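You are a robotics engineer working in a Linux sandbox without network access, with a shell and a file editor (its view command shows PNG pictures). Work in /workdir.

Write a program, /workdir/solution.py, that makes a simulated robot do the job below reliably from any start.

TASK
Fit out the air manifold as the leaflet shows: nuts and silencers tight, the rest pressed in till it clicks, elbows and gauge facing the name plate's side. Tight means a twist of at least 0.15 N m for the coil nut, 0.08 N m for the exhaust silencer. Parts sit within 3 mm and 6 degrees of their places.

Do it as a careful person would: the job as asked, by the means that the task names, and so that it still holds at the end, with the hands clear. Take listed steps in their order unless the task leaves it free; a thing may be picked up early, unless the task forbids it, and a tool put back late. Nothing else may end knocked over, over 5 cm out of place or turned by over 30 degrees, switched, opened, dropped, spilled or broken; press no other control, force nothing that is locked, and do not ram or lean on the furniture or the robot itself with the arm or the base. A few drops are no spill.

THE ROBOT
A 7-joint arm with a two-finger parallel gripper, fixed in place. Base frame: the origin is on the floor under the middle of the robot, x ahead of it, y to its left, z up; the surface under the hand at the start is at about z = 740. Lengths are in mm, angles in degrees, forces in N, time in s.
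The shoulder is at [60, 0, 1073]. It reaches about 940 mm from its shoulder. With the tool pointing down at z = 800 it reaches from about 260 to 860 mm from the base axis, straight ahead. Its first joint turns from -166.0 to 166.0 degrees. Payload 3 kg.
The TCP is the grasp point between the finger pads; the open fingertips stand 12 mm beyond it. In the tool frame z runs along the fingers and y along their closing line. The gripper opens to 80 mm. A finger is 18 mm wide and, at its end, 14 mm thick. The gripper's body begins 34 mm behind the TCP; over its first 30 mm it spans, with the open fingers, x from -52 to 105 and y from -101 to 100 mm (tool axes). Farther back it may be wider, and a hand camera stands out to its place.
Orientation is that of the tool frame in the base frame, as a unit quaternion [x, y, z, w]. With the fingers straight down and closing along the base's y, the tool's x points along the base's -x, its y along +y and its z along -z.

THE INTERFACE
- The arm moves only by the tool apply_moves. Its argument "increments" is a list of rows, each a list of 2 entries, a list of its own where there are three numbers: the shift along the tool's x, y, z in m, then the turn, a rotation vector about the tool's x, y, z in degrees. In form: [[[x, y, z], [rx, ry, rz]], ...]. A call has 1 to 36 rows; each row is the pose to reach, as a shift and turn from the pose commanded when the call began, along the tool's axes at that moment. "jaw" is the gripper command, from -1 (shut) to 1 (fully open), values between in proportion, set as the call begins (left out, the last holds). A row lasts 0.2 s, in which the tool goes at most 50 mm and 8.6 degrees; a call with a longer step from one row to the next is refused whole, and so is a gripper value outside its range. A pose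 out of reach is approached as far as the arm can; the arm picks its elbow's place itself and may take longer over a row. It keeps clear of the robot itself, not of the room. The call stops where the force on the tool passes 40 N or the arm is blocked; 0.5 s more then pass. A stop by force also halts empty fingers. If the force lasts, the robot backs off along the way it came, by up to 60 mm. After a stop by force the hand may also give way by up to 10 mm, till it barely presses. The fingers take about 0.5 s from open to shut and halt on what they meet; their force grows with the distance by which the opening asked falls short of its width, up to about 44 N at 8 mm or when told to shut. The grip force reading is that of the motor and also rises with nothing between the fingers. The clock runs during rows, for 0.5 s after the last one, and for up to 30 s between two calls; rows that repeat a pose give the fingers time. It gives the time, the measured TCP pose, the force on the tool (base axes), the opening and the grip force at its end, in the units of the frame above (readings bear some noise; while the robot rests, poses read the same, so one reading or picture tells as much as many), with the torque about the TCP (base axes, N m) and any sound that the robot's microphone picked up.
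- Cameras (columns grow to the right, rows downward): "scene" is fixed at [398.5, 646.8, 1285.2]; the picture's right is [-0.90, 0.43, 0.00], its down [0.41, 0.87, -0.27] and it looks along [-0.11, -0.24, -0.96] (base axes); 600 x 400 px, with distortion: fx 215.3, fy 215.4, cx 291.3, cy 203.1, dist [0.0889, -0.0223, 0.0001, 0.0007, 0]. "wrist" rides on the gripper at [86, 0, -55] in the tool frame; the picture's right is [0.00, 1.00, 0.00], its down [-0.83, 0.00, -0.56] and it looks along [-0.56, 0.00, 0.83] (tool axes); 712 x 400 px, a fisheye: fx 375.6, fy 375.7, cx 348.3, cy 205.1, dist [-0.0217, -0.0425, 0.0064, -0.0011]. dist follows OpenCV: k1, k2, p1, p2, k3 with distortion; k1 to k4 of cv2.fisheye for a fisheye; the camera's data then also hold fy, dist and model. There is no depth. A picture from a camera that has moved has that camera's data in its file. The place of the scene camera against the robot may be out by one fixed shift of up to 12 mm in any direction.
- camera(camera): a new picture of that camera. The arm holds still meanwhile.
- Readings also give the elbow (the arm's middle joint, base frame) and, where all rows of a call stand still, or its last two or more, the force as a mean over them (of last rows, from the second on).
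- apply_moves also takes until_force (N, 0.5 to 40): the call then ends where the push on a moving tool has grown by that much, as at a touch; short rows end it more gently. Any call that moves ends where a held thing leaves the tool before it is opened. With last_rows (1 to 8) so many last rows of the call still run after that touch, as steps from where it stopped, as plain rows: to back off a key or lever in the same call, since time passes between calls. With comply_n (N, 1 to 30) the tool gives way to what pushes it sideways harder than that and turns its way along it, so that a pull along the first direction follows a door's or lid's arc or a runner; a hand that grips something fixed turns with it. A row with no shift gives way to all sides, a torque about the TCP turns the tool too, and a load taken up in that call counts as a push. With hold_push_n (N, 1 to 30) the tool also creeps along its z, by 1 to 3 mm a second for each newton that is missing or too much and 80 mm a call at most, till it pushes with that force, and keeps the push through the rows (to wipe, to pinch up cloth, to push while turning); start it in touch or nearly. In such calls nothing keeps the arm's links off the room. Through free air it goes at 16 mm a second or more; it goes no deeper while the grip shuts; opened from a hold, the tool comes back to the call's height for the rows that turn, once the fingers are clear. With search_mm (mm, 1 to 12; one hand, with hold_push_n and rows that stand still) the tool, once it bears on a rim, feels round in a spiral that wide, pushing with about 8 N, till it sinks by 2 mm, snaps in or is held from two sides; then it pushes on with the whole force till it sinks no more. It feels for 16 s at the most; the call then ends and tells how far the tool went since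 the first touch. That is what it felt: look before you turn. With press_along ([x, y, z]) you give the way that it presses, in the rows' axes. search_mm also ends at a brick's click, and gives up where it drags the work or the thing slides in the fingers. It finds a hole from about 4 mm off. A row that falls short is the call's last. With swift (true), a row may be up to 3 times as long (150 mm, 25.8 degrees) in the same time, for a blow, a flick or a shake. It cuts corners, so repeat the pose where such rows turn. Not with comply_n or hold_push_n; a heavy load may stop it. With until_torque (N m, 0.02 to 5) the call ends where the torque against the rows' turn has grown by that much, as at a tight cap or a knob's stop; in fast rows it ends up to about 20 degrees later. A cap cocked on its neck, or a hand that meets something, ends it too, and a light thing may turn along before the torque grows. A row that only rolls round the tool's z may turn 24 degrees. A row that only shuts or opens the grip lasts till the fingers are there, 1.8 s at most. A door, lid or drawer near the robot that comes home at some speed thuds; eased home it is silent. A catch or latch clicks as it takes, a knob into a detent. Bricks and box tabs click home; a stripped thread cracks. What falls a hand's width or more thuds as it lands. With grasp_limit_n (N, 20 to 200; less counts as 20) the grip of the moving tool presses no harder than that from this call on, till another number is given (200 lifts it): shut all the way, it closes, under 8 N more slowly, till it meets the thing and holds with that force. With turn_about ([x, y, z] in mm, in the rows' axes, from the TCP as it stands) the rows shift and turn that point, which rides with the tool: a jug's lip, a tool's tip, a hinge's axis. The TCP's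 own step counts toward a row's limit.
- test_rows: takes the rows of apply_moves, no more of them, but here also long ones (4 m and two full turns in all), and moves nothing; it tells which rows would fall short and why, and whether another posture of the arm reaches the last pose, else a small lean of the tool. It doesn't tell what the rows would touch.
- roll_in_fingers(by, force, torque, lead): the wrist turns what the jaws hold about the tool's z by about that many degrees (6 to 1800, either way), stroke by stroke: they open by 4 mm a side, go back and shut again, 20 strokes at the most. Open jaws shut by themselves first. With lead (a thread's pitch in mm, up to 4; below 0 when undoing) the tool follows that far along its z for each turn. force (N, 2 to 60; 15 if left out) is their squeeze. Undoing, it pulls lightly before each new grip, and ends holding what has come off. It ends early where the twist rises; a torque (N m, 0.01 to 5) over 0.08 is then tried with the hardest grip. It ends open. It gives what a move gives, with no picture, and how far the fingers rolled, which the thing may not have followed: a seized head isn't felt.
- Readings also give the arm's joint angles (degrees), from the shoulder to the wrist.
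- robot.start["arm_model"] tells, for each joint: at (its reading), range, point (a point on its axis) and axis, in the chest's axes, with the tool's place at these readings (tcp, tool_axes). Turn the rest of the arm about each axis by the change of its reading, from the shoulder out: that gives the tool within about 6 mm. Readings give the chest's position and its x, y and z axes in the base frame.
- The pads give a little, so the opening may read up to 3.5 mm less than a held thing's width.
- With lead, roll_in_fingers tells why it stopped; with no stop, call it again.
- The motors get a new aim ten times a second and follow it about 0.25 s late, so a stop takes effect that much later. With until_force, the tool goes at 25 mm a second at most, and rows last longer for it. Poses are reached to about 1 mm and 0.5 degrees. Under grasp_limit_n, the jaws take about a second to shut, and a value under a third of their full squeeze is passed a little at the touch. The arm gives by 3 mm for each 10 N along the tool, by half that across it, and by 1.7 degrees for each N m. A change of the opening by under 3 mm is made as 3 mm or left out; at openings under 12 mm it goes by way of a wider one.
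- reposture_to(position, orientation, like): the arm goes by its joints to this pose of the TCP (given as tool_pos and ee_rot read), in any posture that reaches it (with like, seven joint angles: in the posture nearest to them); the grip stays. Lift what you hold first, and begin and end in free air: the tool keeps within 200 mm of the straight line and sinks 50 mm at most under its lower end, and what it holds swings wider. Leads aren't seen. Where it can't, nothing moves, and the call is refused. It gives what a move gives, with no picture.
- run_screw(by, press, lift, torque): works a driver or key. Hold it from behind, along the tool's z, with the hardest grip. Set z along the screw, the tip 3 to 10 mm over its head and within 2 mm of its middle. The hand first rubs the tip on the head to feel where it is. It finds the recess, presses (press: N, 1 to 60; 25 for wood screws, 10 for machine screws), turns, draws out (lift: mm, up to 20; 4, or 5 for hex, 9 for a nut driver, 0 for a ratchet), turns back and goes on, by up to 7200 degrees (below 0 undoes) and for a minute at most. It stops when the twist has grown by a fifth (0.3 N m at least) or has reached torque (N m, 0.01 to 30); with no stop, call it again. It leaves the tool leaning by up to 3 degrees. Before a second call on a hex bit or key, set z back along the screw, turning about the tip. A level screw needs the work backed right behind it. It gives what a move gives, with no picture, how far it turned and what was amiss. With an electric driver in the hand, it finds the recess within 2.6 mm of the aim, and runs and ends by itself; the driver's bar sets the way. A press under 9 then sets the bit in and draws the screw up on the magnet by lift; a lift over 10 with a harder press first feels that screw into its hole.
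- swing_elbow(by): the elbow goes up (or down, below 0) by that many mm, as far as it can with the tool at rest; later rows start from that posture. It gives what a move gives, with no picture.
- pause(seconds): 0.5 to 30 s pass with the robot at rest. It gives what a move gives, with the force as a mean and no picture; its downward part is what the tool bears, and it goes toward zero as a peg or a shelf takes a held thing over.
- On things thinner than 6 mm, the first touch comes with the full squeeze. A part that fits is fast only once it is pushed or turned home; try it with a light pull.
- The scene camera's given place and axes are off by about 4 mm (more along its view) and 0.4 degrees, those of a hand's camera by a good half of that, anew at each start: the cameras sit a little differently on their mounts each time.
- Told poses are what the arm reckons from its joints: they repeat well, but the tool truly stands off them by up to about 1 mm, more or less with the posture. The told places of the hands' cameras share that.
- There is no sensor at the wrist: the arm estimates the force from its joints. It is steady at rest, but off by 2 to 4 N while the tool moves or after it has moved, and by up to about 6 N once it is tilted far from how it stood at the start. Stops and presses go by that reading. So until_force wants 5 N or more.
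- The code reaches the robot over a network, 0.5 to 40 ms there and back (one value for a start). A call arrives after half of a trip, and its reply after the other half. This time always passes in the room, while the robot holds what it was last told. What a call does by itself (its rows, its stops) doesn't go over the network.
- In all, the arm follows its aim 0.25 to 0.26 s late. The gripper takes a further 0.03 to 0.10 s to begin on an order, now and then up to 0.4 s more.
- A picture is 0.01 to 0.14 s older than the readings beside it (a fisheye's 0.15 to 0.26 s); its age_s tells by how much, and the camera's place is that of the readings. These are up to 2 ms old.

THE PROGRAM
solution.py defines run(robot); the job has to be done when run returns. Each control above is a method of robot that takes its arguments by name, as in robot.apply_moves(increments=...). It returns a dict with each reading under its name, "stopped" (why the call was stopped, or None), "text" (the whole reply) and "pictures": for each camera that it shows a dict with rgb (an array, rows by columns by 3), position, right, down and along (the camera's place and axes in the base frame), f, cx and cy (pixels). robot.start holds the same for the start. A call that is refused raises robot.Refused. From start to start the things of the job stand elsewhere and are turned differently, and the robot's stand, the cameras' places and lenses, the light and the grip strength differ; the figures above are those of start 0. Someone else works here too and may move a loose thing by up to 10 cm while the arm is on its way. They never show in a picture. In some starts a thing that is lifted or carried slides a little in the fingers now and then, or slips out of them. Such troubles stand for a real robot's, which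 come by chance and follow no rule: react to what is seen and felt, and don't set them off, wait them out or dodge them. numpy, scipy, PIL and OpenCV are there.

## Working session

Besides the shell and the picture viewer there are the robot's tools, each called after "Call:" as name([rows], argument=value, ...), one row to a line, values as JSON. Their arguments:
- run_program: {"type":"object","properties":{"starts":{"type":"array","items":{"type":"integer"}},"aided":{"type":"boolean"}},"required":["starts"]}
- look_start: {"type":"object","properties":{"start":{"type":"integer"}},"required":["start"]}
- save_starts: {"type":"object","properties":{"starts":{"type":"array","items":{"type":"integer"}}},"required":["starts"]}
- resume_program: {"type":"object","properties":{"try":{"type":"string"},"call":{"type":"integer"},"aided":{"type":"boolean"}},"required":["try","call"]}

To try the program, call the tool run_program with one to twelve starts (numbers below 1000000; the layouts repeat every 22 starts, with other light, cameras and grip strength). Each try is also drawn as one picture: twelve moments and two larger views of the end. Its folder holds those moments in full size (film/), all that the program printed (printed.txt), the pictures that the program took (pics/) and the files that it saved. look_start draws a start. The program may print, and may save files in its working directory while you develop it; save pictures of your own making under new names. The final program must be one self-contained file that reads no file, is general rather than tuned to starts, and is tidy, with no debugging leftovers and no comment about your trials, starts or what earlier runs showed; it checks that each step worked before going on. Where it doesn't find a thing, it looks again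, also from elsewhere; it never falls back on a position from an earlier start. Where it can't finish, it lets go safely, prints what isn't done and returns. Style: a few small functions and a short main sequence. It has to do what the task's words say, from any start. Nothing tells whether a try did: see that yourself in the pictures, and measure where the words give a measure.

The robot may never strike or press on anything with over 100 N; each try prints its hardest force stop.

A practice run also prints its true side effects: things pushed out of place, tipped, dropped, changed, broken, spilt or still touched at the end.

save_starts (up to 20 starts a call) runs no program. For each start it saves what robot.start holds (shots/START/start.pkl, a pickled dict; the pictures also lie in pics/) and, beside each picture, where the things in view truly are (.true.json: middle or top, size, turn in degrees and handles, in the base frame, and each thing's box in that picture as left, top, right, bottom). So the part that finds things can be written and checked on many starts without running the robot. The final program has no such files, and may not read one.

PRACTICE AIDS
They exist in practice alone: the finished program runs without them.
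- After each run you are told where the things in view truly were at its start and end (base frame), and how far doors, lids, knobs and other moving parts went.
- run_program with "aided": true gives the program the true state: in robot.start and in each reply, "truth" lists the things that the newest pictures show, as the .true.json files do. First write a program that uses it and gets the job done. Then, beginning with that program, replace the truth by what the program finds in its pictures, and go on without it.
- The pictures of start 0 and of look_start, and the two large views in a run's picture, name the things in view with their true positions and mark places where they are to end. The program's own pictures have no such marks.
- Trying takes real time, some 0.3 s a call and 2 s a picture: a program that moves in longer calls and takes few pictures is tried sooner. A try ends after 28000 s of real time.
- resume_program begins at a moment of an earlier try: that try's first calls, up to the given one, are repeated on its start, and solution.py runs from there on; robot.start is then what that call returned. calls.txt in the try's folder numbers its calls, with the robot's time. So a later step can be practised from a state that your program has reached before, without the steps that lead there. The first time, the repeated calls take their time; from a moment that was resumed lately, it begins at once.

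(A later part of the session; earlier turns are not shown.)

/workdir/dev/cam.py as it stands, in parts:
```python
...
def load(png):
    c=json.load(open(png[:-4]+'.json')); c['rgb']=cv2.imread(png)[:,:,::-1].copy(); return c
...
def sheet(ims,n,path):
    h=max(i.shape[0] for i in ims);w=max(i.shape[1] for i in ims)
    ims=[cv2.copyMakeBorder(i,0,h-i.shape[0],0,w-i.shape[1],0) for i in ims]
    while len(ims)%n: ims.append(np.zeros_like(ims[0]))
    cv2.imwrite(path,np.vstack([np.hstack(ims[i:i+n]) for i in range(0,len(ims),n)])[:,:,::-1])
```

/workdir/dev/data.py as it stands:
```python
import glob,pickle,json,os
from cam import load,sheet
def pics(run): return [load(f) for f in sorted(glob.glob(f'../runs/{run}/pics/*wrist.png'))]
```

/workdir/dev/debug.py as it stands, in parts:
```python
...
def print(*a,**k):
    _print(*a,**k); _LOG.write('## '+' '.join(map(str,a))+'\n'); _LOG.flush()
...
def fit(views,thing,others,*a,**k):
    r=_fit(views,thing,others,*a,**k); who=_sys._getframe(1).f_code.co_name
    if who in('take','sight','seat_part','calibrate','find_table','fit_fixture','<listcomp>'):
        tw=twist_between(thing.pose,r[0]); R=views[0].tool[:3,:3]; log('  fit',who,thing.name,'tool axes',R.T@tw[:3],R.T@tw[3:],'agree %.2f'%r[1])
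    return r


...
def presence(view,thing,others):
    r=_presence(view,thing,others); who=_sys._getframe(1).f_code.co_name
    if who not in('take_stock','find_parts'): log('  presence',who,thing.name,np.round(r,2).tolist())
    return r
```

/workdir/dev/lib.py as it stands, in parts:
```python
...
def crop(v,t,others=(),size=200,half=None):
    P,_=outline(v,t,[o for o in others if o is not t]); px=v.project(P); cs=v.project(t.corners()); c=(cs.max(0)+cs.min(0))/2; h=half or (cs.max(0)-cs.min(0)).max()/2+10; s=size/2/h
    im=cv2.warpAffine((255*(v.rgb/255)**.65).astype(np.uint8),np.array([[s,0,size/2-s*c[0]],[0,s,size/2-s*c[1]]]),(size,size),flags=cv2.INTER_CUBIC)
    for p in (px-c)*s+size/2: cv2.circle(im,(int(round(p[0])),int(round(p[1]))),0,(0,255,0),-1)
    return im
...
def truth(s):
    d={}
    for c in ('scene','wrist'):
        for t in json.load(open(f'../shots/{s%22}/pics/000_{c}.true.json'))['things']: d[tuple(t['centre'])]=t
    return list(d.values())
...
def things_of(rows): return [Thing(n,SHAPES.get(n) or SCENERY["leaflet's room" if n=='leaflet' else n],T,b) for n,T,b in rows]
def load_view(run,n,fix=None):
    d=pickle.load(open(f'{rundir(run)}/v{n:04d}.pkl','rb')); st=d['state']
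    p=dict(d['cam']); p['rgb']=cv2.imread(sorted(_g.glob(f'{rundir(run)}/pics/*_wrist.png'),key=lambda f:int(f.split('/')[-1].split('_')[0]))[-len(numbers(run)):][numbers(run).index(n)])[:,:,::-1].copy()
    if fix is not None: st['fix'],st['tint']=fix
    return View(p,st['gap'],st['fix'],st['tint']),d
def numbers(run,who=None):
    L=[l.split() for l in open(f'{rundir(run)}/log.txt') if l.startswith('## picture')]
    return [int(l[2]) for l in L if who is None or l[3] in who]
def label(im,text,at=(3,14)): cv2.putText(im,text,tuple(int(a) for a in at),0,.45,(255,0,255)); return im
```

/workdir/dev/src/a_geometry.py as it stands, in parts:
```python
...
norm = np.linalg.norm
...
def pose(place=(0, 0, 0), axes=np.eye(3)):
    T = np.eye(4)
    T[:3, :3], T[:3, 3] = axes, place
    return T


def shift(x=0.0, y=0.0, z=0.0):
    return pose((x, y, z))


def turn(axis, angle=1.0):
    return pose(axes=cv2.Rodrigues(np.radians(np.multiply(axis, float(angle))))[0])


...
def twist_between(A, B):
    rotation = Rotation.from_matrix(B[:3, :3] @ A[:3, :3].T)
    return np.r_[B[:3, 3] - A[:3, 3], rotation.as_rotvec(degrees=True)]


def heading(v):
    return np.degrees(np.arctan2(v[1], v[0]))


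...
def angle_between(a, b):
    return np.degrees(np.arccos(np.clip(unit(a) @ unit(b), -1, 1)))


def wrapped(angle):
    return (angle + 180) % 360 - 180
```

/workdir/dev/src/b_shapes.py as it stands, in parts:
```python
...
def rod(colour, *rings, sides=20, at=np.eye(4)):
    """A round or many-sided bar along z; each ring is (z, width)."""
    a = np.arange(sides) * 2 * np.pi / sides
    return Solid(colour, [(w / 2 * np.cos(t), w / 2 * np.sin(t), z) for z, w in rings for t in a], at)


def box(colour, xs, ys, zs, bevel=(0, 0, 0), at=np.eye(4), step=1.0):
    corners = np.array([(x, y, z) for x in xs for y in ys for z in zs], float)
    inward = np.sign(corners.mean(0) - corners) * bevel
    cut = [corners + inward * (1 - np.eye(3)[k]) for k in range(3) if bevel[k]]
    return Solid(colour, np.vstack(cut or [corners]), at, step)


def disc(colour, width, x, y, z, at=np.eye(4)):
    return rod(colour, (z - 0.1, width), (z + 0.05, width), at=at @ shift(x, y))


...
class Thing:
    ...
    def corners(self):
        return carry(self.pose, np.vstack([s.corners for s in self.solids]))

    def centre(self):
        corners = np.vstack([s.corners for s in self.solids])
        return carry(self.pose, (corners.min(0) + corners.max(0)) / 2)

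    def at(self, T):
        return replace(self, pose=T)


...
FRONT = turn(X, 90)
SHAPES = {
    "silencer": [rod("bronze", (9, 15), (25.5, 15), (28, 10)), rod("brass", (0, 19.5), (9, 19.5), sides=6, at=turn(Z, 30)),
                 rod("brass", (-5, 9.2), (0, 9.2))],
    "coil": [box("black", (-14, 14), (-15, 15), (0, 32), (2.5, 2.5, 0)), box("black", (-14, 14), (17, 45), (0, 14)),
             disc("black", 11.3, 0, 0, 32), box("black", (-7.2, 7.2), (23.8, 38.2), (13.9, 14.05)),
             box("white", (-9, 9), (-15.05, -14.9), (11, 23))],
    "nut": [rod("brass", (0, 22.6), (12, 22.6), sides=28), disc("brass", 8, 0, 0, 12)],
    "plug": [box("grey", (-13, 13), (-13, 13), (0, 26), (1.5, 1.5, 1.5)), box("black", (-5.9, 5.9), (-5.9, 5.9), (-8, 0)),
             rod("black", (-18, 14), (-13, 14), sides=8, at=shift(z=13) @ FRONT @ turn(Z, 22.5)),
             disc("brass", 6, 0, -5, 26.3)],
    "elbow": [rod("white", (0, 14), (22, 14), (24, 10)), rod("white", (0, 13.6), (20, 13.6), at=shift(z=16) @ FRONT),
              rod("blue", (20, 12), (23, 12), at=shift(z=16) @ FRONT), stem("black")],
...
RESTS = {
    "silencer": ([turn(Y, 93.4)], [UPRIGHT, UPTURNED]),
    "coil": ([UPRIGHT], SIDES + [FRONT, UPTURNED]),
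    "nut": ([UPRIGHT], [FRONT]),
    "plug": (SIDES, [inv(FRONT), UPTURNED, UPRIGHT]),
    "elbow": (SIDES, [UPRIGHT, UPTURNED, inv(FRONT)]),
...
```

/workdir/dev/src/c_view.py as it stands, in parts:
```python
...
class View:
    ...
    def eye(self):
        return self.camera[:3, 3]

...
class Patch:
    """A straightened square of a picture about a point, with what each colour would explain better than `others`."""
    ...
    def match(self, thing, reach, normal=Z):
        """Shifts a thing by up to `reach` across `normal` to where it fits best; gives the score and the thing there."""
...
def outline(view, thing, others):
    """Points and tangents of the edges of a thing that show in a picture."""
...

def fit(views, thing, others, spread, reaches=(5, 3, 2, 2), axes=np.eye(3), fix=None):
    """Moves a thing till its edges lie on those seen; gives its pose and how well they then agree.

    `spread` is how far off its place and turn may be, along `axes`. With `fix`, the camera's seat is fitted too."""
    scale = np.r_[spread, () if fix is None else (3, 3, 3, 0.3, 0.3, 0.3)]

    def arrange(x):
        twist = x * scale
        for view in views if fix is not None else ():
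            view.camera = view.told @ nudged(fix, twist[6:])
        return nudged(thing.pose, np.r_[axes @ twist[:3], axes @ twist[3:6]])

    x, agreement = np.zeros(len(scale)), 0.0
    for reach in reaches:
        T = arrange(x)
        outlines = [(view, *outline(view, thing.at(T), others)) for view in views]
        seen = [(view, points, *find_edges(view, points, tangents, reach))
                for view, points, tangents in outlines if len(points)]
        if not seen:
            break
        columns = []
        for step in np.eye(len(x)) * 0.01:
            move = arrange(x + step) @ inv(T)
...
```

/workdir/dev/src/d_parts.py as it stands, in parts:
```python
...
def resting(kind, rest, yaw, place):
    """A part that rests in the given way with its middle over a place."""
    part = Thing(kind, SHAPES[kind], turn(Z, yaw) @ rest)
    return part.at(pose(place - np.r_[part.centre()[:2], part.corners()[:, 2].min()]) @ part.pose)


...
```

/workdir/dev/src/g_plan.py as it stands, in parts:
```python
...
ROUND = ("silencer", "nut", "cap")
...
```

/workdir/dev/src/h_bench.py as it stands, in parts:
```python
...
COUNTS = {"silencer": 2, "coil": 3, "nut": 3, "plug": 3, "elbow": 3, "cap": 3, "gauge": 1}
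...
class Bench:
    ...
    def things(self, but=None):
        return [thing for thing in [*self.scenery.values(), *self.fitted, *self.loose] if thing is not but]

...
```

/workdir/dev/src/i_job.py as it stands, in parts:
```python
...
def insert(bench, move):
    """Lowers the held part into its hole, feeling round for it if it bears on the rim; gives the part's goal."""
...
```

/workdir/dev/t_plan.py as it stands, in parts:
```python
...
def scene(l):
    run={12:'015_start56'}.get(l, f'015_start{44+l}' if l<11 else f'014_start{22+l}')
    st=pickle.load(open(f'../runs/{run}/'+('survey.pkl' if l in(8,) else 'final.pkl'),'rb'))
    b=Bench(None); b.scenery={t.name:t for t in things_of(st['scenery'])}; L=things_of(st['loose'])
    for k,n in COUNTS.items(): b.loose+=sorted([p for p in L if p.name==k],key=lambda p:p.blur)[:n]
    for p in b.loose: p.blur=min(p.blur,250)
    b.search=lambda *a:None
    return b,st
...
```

```bash
cd /workdir/dev && cat > t_close.py <<'E'
from lib import *
def nearest(v,st,kind=None):
    L=[p for p in things_of(st['loose']) if kind is None or p.name==kind]
    return min(L,key=lambda p:norm((p.centre()-v.tool[:3,3])[:2]))
if __name__=='__main__':
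    run=sys.argv[1]; ims=[]
    for n in map(int,sys.argv[2:]):
        v,d=load_view(run,n); st=d['state']; p=nearest(v,st); o=things_of(st['scenery'])+things_of(st['fitted'])
        T,a=fit([v],p,o,(2,2,.01,.01,.01,6),(10,5,3,2)); p2=p.at(T)
        g,s=presence(v,p,o); g2,_=presence(v,p2,o)
        ims.append(label(crop(v,p2,o,260),f'{n} g{g:.2f}>{g2:.2f} s{s:.2f} a{a:.2f}'))
    sheet(ims,4,'/tmp/a.png')
E
python t_close.py 016 248 255 309 357 376 393 412 330
```

```text
(no output)
```

View /tmp/a.png

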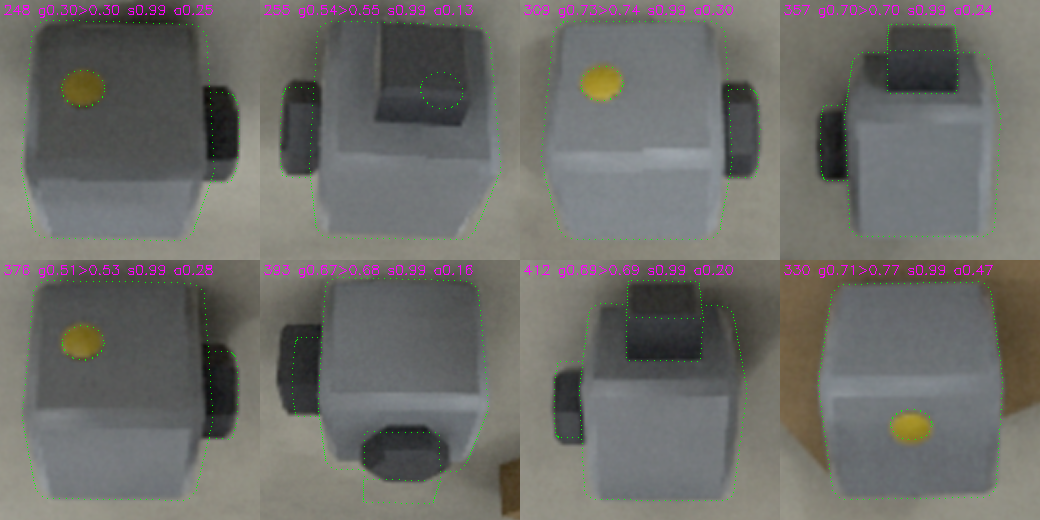

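```bash
cd /workdir/dev && cat > t_pd.py <<'E'
from lib import *
from t_close import nearest
from scipy.optimize import minimize
def plug(p):
    wx,y0,y1,h,b,pw,pl,gw,gl,gz,sy=p
    return [box("grey", (-wx, wx), (-y0, y1), (0, h), (b, b, b)), box("black", (-pw, pw), (-pw, pw), (-pl, 0)),
             rod("black", (-gl, gw), (-y1, gw), sides=8, at=shift(z=gz) @ FRONT @ turn(Z, 22.5)), disc("brass", 6, 0, sy, h+.3)]
V={n:load_view('016',n) for n in (248,255,309,357,376,412,330)}
sets=[]
for ns in ((248,255),(309,),(357,),(376,),(412,),(330,)):
    v,d=V[ns[0]]; st=d['state']; sets.append(([V[n][0] for n in ns],nearest(v,st,'plug'),things_of(st['scenery'])))
def score(p,free):
    out=[]
    for vs,t,o in sets:
        T,a=fit(vs,replace(t,solids=plug(p)),[],(2,2,free,.01,.01,6),(10,5,3,3)); out.append((a,T[2,3]-t.pose[2,3]))
    return np.array(out)
p=np.array([13,13,13,26,1.5,5.9,8,14,18,13,-5.])
np.set_printoptions(precision=2)
print(score(p,.01).T); print(score(p,3).T)
best=score(p,3)[:,0].mean()
for step in (.6,.3):
  for k in range(len(p)):
    for s in (step,-step):
        while True:
            q=p.copy(); q[k]+=s; a=score(q,3)[:,0].mean()
            if a>best+.002: p,best=q,a
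            else: break
  print(p,best)
print(score(p,3).T)
E
timeout 550 python t_pd.py
```

```text
[[ 0.22  0.36  0.33  0.35  0.26  0.57]
 [-0.   -0.   -0.   -0.   -0.   -0.  ]]
[[ 0.33  0.39  0.36  0.45  0.3   0.56]
 [-0.73 -2.83 -2.61 -3.15 -2.01 -0.37]]
[13.  11.8 13.  26.   1.5  5.9  7.4 14.  18.6 13.6 -3.8] 0.5287876932726836
[13.  11.8 13.  26.3  1.8  5.9  7.4 14.  18.6 13.6 -3.8] 0.5608564686776965
[[ 0.53  0.54  0.51  0.56  0.49  0.73]
 [-0.67  0.12 -0.18  0.15 -0.01  0.86]]
```

```bash
cd /workdir/dev && cat >> t_pd.py <<'E'
print('---')
for q in ([13,12,12,26,1.8,5.9,7.5,14,19,13.5,-4],[13,12,12,26,1.8,5.9,7.5,14,18.5,13.5,-4],[13,12.5,12.5,26,1.8,5.9,7.5,14,18.5,13.5,-4],[13,12,13,26,1.8,5.9,7.5,14,19,13.5,-4],[13,12,13,26,2.4,5.9,7.5,14,19,14,-4],[13,12,12,26,1.2,5.9,7.5,14,19,14,-4],[13,12,13,26.3,1.8,5.9,7.5,14,18.6,13.6,-4]):
    print(q,score(np.array(q,float),3).T[0])
ims=[]
for vs,t,o in sets:
    t=replace(t,solids=plug(p)); T,a=fit(vs,t,[],(2,2,3,.01,.01,6),(10,5,3,3))
    for v in vs: ims.append(crop(v,t.at(T),[],300))
sheet(ims,4,'/tmp/a.png')
E
timeout 550 python t_pd.py | sed -n '/---/,$p'
```

```text
---
[13, 12, 12, 26, 1.8, 5.9, 7.5, 14, 19, 13.5, -4] [0.42 0.34 0.4  0.46 0.35 0.56]
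[13, 12, 12, 26, 1.8, 5.9, 7.5, 14, 18.5, 13.5, -4] [0.42 0.39 0.43 0.46 0.4  0.56]
[13, 12.5, 12.5, 26, 1.8, 5.9, 7.5, 14, 18.5, 13.5, -4] [0.46 0.44 0.49 0.48 0.35 0.73]
[13, 12, 13, 26, 1.8, 5.9, 7.5, 14, 19, 13.5, -4] [0.52 0.49 0.5  0.51 0.4  0.64]
[13, 12, 13, 26, 2.4, 5.9, 7.5, 14, 19, 14, -4] [0.45 0.45 0.49 0.51 0.38 0.6 ]
[13, 12, 12, 26, 1.2, 5.9, 7.5, 14, 19, 14, -4] [0.35 0.32 0.41 0.43 0.38 0.67]
[13, 12, 13, 26.3, 1.8, 5.9, 7.5, 14, 18.6, 13.6, -4] [0.54 0.55 0.52 0.55 0.48 0.73]
```

View /tmp/a.png

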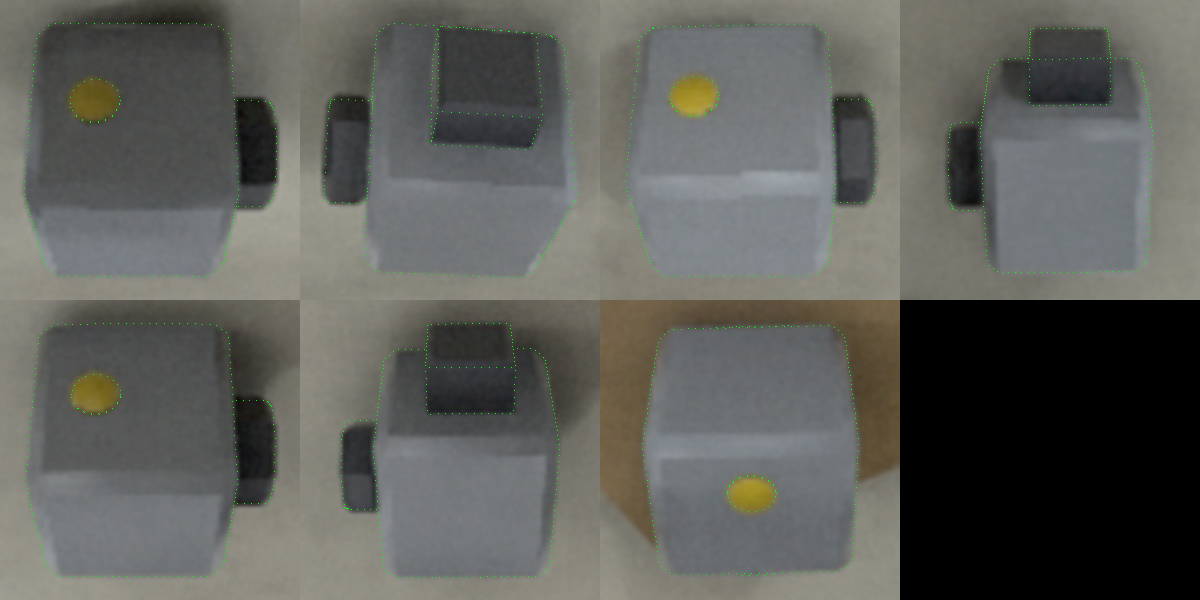

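```bash
cd /workdir/dev && python - <<'E'
import re
s=open('src/b_shapes.py').read()
old=s[s.index('    "plug": [box'):s.index('    "elbow": [rod')]
new='''    "plug": [box("grey", (-13, 13), (-11.9, 13), (0, 26.2), (1.8, 1.8, 1.8)), box("black", (-5.9, 5.9), (-5.9, 5.9), (-7.5, 0)),
             rod("black", (-18.7, 14), (-13, 14), sides=8, at=shift(z=13.5) @ FRONT @ turn(Z, 22.5)),
             disc("brass", 6, 0, -3.9, 26.6)],
'''
open('src/b_shapes.py','w').write(s.replace(old,new))
E
cat > t_truth.py <<'E'
from t_plan import *
def true_parts(l):
    T={}
    for t in truth(l): T[tuple(t['centre'])]=t
    for r in _g.glob('../runs/01[45]*'):
        if int(r.split('start')[1])%22==l:
            for f in _g.glob(r+'/v*.pkl'):
                for t in pickle.load(open(f,'rb'))['truth'] or []: T[tuple(t['centre'])]=t
    return [t for t in T.values() if any(k in t['name'] for k in COUNTS) and 'rack' not in t['name']]
from lib import _g
if __name__=='__main__':
  kind=sys.argv[1]
  for l in range(22):
    b,st=scene(l); out=[]
    for t in true_parts(l):
        p=min(b.loose,key=lambda p:norm(p.centre()-t['centre']))
        if p.name==kind:
            R=p.pose[:3,:3]; up=int(np.argmax(abs(R[2]))); h=heading(R[:,1] if up!=1 else R[:,0])
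            out.append(f"{'xyz'[up]}{'+' if R[2,up]>0 else '-'} t{t.get('tilt',0)} d{wrapped(h-t['yaw']):.0f} e{norm(p.centre()-t['centre']):.0f}")
    print(l,' | '.join(out))
E
python t_truth.py plug
```

```text
0 x+ t90 d51 e1 | x+ t90 d50 e2 | x+ t90 d51 e1
1 x+ t90 d52 e1 | x+ t90 d52 e0 | x+ t90 d52 e1
2 x+ t90 d50 e0 | x+ t90 d50 e1 | x+ t90 d52 e1
3 x+ t90 d52 e1 | x+ t90 d51 e1 | x+ t90 d51 e0
4 x+ t90 d51 e1 | x+ t90 d49 e1 | x+ t90 d52 e0
5 x+ t90 d52 e1 | x+ t90 d49 e1 | x+ t90 d52 e0
6 x+ t90 d51 e0 | x+ t90 d50 e1 | x+ t90 d50 e1
7 x+ t90 d51 e0 | x+ t90 d51 e1 | x+ t90 d50 e0
8 x+ t90 d51 e1 | x+ t90 d53 e1 | x+ t90 d51 e2
9 x+ t90 d49 e1 | x+ t90 d51 e1 | x+ t90 d51 e0
10 x+ t90 d51 e1 | x+ t90 d50 e2 | x+ t90 d50 e0
11 x+ t90 d56 e0 | x+ t90 d50 e1 | x+ t90 d51 e1
12 x+ t90 d51 e0 | x+ t90 d51 e1 | x+ t90 d51 e0
13 x+ t90 d51 e0 | x+ t90 d52 e1 | x+ t90 d50 e1
14 x+ t90 d48 e1 | x+ t90 d50 e0 | x+ t90 d50 e1
15 x+ t90 d50 e0 | x+ t90 d51 e1 | x+ t90 d51 e1 | x+ t90 d51 e0
16 x+ t90 d52 e1 | x+ t90 d52 e1 | x+ t90 d52 e1
17 x+ t90 d49 e0 | x+ t90 d51 e1 | x+ t90 d51 e1
18 x+ t90 d52 e1 | x+ t90 d50 e1 | x+ t90 d52 e0 | x+ t90 d50 e1
19 x+ t90 d50 e0 | x+ t90 d51 e1 | x+ t90 d51 e0
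20 x+ t90 d52 e0 | x+ t90 d49 e0 | x+ t90 d52 e0
21 x+ t90 d51 e2 | x+ t90 d49 e2 | x- t90 d61 e7
```

```bash
cd /workdir/dev && for k in elbow gauge cap silencer coil nut; do echo $k; python t_truth.py $k | tr '|' '\n' | sed 's/^[0-9]* //; s/^ //' | awk '{d=substr($3,2); key=$1" "$2" "int((d+365)/10)*10-360; n[key]++} END{for(k in n) printf "%s:%d  ",k,n[k]; print ""}'; done
```

```text
elbow
x+ t90 180:42  x- t90 0:2  z+ t4 90:1  x+ t90 -180:24  
gauge
y+ t90 0:3    0:18  y- t90 180:1  
cap
x- t90 180:1  x- t90 0:1  x- t90 -90:68  
silencer
x- t94 90:6    0:18  
coil
z+ t0 90:69  
nut
z+ t0 60:3  z+ t0 140:1  z+ t0 -130:2  z+ t0 -140:1  z+ t0 150:3  z+ t0 70:4  z+ t0 160:2  z+ t0 80:3  z+ t0 90:2  z+ t0 -160:4  z+ t0 170:3  z+ t0 -20:1  z+ t0 180:1  z+ t0 -170:1  z+ t0 -30:2  z+ t0 0:1  z+ t0 -180:2  z+ t0 -40:2  z+ t0 -50:2  z+ t0 -60:1  z+ t0 100:1  z+ t0 20:1  z+ t0 -70:5  z+ t0 -80:1  z+ t0 110:1  z+ t0 -100:2  z+ t0 30:2  z+ t0 -110:3  z+ t0 -90:2  z+ t0 120:3  z+ t0 50:2  z+ t0 130:2  
```

```bash
cd /workdir/dev && python - <<'E'
s=open('src/c_view.py').read()
s=s.replace('''def fit(views, thing, others, spread, reaches=(5, 3, 2, 2), axes=np.eye(3), fix=None):''','''def fit(views, thing, others, spread, reaches=(5, 3, 2, 2), axes=np.eye(3), fix=None):''')
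s=s.replace('''    x, agreement = np.zeros(len(scale)), 0.0
    for reach in reaches:
''','''    x, agreement = np.zeros(len(scale)), 0.0
    for reach in np.round(np.multiply(reaches, max(1, 170 / norm(thing.centre() - views[0].eye)))):
''')
open('src/c_view.py','w').write(s)
E
cat > t_cands.py <<'E'
from t_truth import *
def cands(view,place,others,colour):
    patch = Patch(view, place + 12 * Z, 50, others); guesses=[]
    for kind in (kind for kind, solids in SHAPES.items() if any(solid.colour == colour for solid in solids)):
        for weight, rests in zip((1.0, 0.9), RESTS[kind]):
            for rest in rests:
                scores = np.array([patch.match(resting(kind, rest, yaw, place), 16)[0] for yaw in range(0, 360, 30)])
                peaks = np.flatnonzero((scores >= np.roll(scores, 1)) & (scores >= np.roll(scores, -1)))
                guesses += [(scores[k] * weight, weight, kind, rest, 30 * k) for k in peaks[np.argsort(-scores[peaks])][:4]]
    out=[]
    for _, weight, kind, rest, yaw in sorted(guesses, key=first, reverse=True)[:10]:
        score, part = max((patch.match(resting(kind, rest, yaw + by, place), 16) for by in range(-18, 19, 6)), key=first)
        part.pose, a = fit([view], part, others, (2, 2, 0.01, 0.01, 0.01, 6))
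        out.append(dict(weight=weight,score=score,a=a,n=len(outline(view,part,others)[0]),kind=kind,pose=part.pose,g=presence(view,part,others)[0]))
    return out
def right(c,p):
    if c['kind']!=p.name: return False
    if p.name in ROUND: return angle_between(c['pose'][:3,2],p.pose[:3,2])<20
    return norm(twist_between(c['pose'],p.pose)[3:])<20
MAIN=dict(plug='grey',elbow='white',cap='red',gauge='black',silencer='bronze',coil='black',nut='brass')
def samples(l):
    b,st=scene(l); run={12:'015_start56'}.get(l, f'015_start{44+l}' if l<11 else f'014_start{22+l}')
    good=[]
    for p in b.loose:
        t=min(true_parts(l),key=lambda t:norm(p.centre()-t['centre'])); h=wrapped(heading(p.pose[:3,1])-t['yaw'])
        if p.name in('plug','elbow','cap') and (norm(p.centre()-t['centre'])>4 or abs(wrapped(h-dict(plug=51,elbow=180,cap=-90)[p.name]))>15): continue
        if p.name not in('nut','coil'): good.append(p)
    for n in numbers(run):
        try: v,d=load_view(run,n,(st['fix'],st['tint']))
        except Exception as e: continue
        for p in good:
            r=norm(p.centre()-v.eye)
            if r<400 and presence(v,p,b.things(p))[1]>.85: yield (l,n,r),v,p,b.things(p)
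if __name__=='__main__':
    S=[]
    for l in map(int,sys.argv[2:]):
        for key,v,p,o in samples(l):
            C=cands(v,np.r_[p.centre()[:2],740],o,MAIN[p.name])
            for c in C: c['ok']=right(c,p)
            S.append((key,p.name,C))
        pickle.dump(S,open(f'/tmp/cands{sys.argv[1]}.pkl','wb'))
E
export OMP_NUM_THREADS=1 OPENBLAS_NUM_THREADS=1
(timeout 560 python t_cands.py a 0 2 4 6 8 10 12 14 16 18 20 &  timeout 560 python t_cands.py b 1 3 5 7 9 11 13 15 17 19 21; wait); ls -la /tmp/cands*
```

```text
-rw-r--r-- 1 agent agent 1118072 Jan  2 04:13 /tmp/candsa.pkl
-rw-r--r-- 1 agent agent 1164196 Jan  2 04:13 /tmp/candsb.pkl
```

```bash
cd /workdir/dev && cat > t_tune.py <<'E'
import pickle,numpy as np
S=pickle.load(open('/tmp/candsa.pkl','rb'))+pickle.load(open('/tmp/candsb.pkl','rb'))
print(len(S),sorted({k[0] for k,_,_ in S}))
def test(f,top=10):
    out={}
    for key,kind,C in S:
        c=max(C[:top],key=f); r=out.setdefault(kind,[0,0,0,0]); near=key[2]<270
        r[0+2*near]+=not c['ok']; r[1+2*near]+=1
    return ' '.join(f'{k}: far {r[0]}/{r[1]} near {r[2]}/{r[3]} |' for k,r in sorted(out.items()))
print('oracle',test(lambda c:c['ok'])); print('oracle4',test(lambda c:c['ok'],4)); print('oracle6',test(lambda c:c['ok'],6))
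print('old4',test(lambda c:c['score']*c['weight']*(.3+c['a']),4))
print('old10',test(lambda c:c['score']*c['weight']*(.3+c['a'])))
for k in (2,4,8):
    for b in (.2,.3,.4):
        print(k,b,test(lambda c:c['weight']*(c['score']+k*c['n']*(c['a']-b))))
E
python t_tune.py
```

```text
923 [0, 1, 2, 3, 4, 5, 6, 7, 8, 9, 10, 11, 12, 13, 14, 15, 16, 17, 18, 19, 20, 21]
oracle cap: far 0/134 near 0/109 | elbow: far 0/94 near 0/129 | gauge: far 4/37 near 2/35 | plug: far 0/108 near 0/123 | silencer: far 0/84 near 0/70 |
oracle4 cap: far 1/134 near 1/109 | elbow: far 0/94 near 0/129 | gauge: far 5/37 near 2/35 | plug: far 5/108 near 1/123 | silencer: far 0/84 near 0/70 |
oracle6 cap: far 0/134 near 0/109 | elbow: far 0/94 near 0/129 | gauge: far 5/37 near 2/35 | plug: far 0/108 near 0/123 | silencer: far 0/84 near 0/70 |
old4 cap: far 1/134 near 1/109 | elbow: far 0/94 near 0/129 | gauge: far 5/37 near 2/35 | plug: far 5/108 near 1/123 | silencer: far 0/84 near 0/70 |
old10 cap: far 0/134 near 0/109 | elbow: far 0/94 near 0/129 | gauge: far 5/37 near 2/35 | plug: far 0/108 near 0/123 | silencer: far 0/84 near 0/70 |
2 0.2 cap: far 0/134 near 0/109 | elbow: far 0/94 near 0/129 | gauge: far 5/37 near 2/35 | plug: far 6/108 near 1/123 | silencer: far 0/84 near 0/70 |
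2 0.3 cap: far 0/134 near 0/109 | elbow: far 0/94 near 0/129 | gauge: far 5/37 near 2/35 | plug: far 6/108 near 1/123 | silencer: far 0/84 near 0/70 |
2 0.4 cap: far 0/134 near 0/109 | elbow: far 0/94 near 0/129 | gauge: far 5/37 near 2/35 | plug: far 5/108 near 1/123 | silencer: far 0/84 near 0/70 |
4 0.2 cap: far 0/134 near 0/109 | elbow: far 0/94 near 0/129 | gauge: far 5/37 near 2/35 | plug: far 2/108 near 1/123 | silencer: far 0/84 near 0/70 |
4 0.3 cap: far 0/134 near 0/109 | elbow: far 0/94 near 0/129 | gauge: far 5/37 near 2/35 | plug: far 0/108 near 0/123 | silencer: far 0/84 near 0/70 |
4 0.4 cap: far 0/134 near 0/109 | elbow: far 0/94 near 0/129 | gauge: far 4/37 near 2/35 | plug: far 0/108 near 0/123 | silencer: far 0/84 near 0/70 |
8 0.2 cap: far 0/134 near 0/109 | elbow: far 0/94 near 0/129 | gauge: far 4/37 near 2/35 | plug: far 0/108 near 0/123 | silencer: far 0/84 near 0/70 |
8 0.3 cap: far 0/134 near 0/109 | elbow: far 0/94 near 0/129 | gauge: far 4/37 near 2/35 | plug: far 0/108 near 0/123 | silencer: far 0/84 near 0/70 |
8 0.4 cap: far 1/134 near 0/109 | elbow: far 0/94 near 0/129 | gauge: far 4/37 near 2/35 | plug: far 0/108 near 0/123 | silencer: far 0/84 near 0/70 |
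```

```bash
cd /workdir/dev && cat > /tmp/q.py <<'E'
import sys; sys.path.insert(0,'/workdir/dev')
from t_cands import *
from t_close import nearest
S=pickle.load(open('/tmp/candsa.pkl','rb'))+pickle.load(open('/tmp/candsb.pkl','rb'))
f=lambda c:c['score']*c['weight']*(.3+c['a'])
for key,kind,C in S:
    c=max(C,key=f)
    if not c['ok']: print(key[:2],round(key[2]),kind,c['kind'],round(c['a'],2),round(c['g'],2),c['pose'][2,:3].round(1))
# margins
for name,ff in (('old',f),('sum',lambda c:c['weight']*(c['score']+6*c['n']*(c['a']-.3)))):
  for kind in ('plug','elbow','cap','silencer'):
    m=[max([ff(c) for c in C if not c['ok']]+[1])/max(ff(c) for c in C if c['ok']) for key,k,C in S if k==kind]
    print(name,kind,np.percentile(m,[50,90,99,100]).round(2).tolist())
for n,lab in ((248,248),(255,248),(309,309),(357,357),(376,376),(412,412),(393,393),(330,330),(264,264),(301,301)):
    v,d=load_view('016',n); st=d['state']; p=nearest(*(lambda v,d:(v,d['state']))(*load_view('016',lab)),'plug'); o=things_of(st['scenery'])+things_of(st['fitted'])
    C=cands(v,np.r_[p.centre()[:2],max(740,p.corners()[:,2].min()+(7.5 if n in(330,264,301) else 0))],o,'grey')
    C.sort(key=f,reverse=True)
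    print(n,' | '.join(f"{int(right(c,p))} {c['pose'][2,:3].round().astype(int).tolist()} s{c['score']:.0f} a{c['a']:.2f} n{c['n']} g{c['g']:.2f}" for c in C[:4]))
E
python /tmp/q.py
```

```text
(6, 60) 331 gauge plug 0.2 0.7 [ 1. -0. -0.]
(12, 91) 250 gauge plug 0.2 0.73 [1. 0. 0.]
(20, 38) 369 gauge gauge 0.63 0.74 [-0.  1.  0.]
(1, 43) 270 gauge plug 0.17 0.71 [ 1. -0.  0.]
(9, 44) 290 gauge gauge 0.42 0.48 [-0. -1.  0.]
(21, 7) 372 gauge gauge 0.58 0.72 [-0.  1. -0.]
(21, 84) 248 gauge gauge 0.61 0.73 [ 0.  1. -0.]
old plug [0.77, 0.88, 0.96, 0.98]
old elbow [0.47, 0.59, 0.68, 0.71]
old cap [0.55, 0.68, 0.78, 0.86]
old silencer [0.25, 0.37, 0.48, 0.5]
sum plug [0.77, 0.86, 0.93, 0.94]
sum elbow [0.35, 0.53, 0.65, 0.68]
sum cap [0.44, 0.59, 0.77, 0.87]
sum silencer [0.14, 0.3, 0.43, 0.48]
248 0 [-1, 0, 0] s458 a0.39 n250 g0.44 | 1 [1, 0, 0] s350 a0.53 n206 g0.35 | 0 [1, 0, 0] s405 a0.23 n255 g0.33 | 0 [0, -1, 0] s416 a0.22 n231 g0.30
255 1 [1, 0, 0] s711 a0.43 n262 g0.78 | 0 [-1, 0, 0] s621 a0.27 n255 g0.69 | 0 [-1, 0, 0] s636 a0.23 n268 g0.65 | 0 [-1, 0, 0] s469 a0.35 n211 g0.61
309 1 [1, 0, 0] s813 a0.55 n208 g0.80 | 0 [-1, 0, 0] s684 a0.36 n207 g0.69 | 0 [-1, 0, 0] s679 a0.35 n260 g0.69 | 0 [-1, 0, 0] s740 a0.25 n194 g0.70
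357 1 [1, 0, 0] s740 a0.45 n237 g0.74 | 0 [-1, 0, 0] s647 a0.28 n237 g0.65 | 0 [-1, 0, 0] s599 a0.33 n226 g0.65 | 0 [0, -1, 0] s674 a0.23 n207 g0.65
376 1 [1, 0, 0] s588 a0.56 n206 g0.59 | 0 [-1, 0, 0] s642 a0.44 n240 g0.61 | 0 [1, 0, 0] s542 a0.36 n236 g0.53 | 0 [-1, 0, 0] s470 a0.41 n206 g0.48
412 1 [1, 0, 0] s745 a0.48 n237 g0.75 | 0 [-1, 0, 0] s650 a0.36 n237 g0.66 | 0 [-1, 0, 0] s566 a0.35 n222 g0.62 | 0 [-1, 0, 0] s687 a0.20 n242 g0.65
393 0 [1, 0, 0] s735 a0.36 n191 g0.72 | 0 [-1, 0, 0] s672 a0.28 n256 g0.59 | 1 [0, 0, -1] s765 a0.23 n237 g0.64 | 0 [-1, 0, 0] s697 a0.20 n205 g0.71
330 0 [-1, 0, 0] s644 a0.49 n194 g0.62 | 0 [1, 0, 0] s641 a0.49 n194 g0.62 | 0 [1, 0, 0] s654 a0.33 n220 g0.64 | 0 [1, 0, 0] s578 a0.40 n242 g0.54
264 0 [-1, 0, 0] s0 a0.00 n0 g0.00 | 0 [-1, 0, 0] s0 a0.00 n0 g0.00 | 0 [-1, 0, 0] s0 a0.00 n0 g0.00 | 0 [-1, 0, 0] s0 a0.00 n0 g0.00
301 0 [0, 0, -1] s105 a0.53 n261 g0.12 | 0 [0, -1, 0] s48 a0.29 n207 g0.06 | 0 [1, 0, 0] s39 a0.27 n236 g0.01 | 0 [-1, 0, 0] s22 a0.15 n254 g0.02
```

```bash
cd /workdir/dev && cat > /tmp/q.py <<'E'
import sys; sys.path.insert(0,'/workdir/dev')
from t_cands import *
S=pickle.load(open('/tmp/candsa.pkl','rb'))+pickle.load(open('/tmp/candsb.pkl','rb'))
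ims=[]
for l,n in ((6,60),(12,91),(1,43),(20,38),(9,44),(21,7),(21,84)):
    b,st=scene(l); run={12:'015_start56'}.get(l, f'015_start{44+l}' if l<11 else f'014_start{22+l}')
    v,d=load_view(run,n,(st['fix'],st['tint'])); g=[p for p in b.loose if p.name=='gauge'][0]
    C=[C for key,k,C in S if key[:2]==(l,n) and k=='gauge'][0]
    print(l,n,g.pose[2,:3].round(1),[(c['kind'],round(c['score']),round(c['a'],2)) for c in C if c['kind']=='gauge' or c is C[0]],presence(v,g,b.things(g)))
    ims.append(label(crop(v,g,b.things(g),200),f'{l} {n}'))
sheet(ims,7,'/tmp/a.png')
print([ (l,[p.pose[2,1].round() for p in scene(l)[0].loose if p.name=='gauge']) for l in range(22)])
E
python /tmp/q.py
```

```text
6 60 [0. 1. 0.] [('plug', 811, np.float64(0.14))] (np.float64(0.18532919000696252), np.float64(0.9913941480206541))
12 91 [-0.  1.  0.] [('plug', 828, np.float64(0.16))] (np.float64(0.42570005580357145), np.float64(0.9915014164305949))
1 43 [0. 1. 0.] [('plug', 796, np.float64(0.14))] (np.float64(0.327889922600058), np.float64(0.9913743530764807))
20 38 [-0.  1. -0.] [('gauge', 1273, np.float64(0.63)), ('gauge', 742, np.float64(0.48))] (np.float64(0.498874028523763), np.float64(0.9913941480206541))
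9 44 [0. 1. 0.] [('gauge', 764, np.float64(0.42)), ('gauge', 554, np.float64(0.62))] (np.float64(0.357559261973076), np.float64(0.9906073888541015))
21 7 [-0. -1. -0.] [('gauge', 1211, np.float64(0.58)), ('gauge', 647, np.float64(0.48))] (np.float64(0.2669914125632462), np.float64(0.9913394919168591))
21 84 [-0. -1. -0.] [('gauge', 1198, np.float64(0.61)), ('gauge', 660, np.float64(0.48)), ('gauge', 624, np.float64(0.38))] (np.float64(0.3770216531492104), np.float64(0.9911399881866509))
[(0, [np.float64(1.0)]), (1, [np.float64(1.0)]), (2, [np.float64(1.0)]), (3, [np.float64(1.0)]), (4, [np.float64(1.0)]), (5, [np.float64(1.0)]), (6, [np.float64(1.0)]), (7, [np.float64(1.0)]), (8, [np.float64(-1.0)]), (9, [np.float64(1.0)]), (10, [np.float64(1.0)]), (11, [np.float64(1.0)]), (12, [np.float64(1.0)]), (13, [np.float64(1.0)]), (14, [np.float64(1.0)]), (15, [np.float64(1.0)]), (16, [np.float64(1.0)]), (17, [np.float64(1.0)]), (18, [np.float64(1.0)]), (19, [np.float64(1.0)]), (20, [np.float64(1.0)]), (21, [np.float64(-1.0)])]
```

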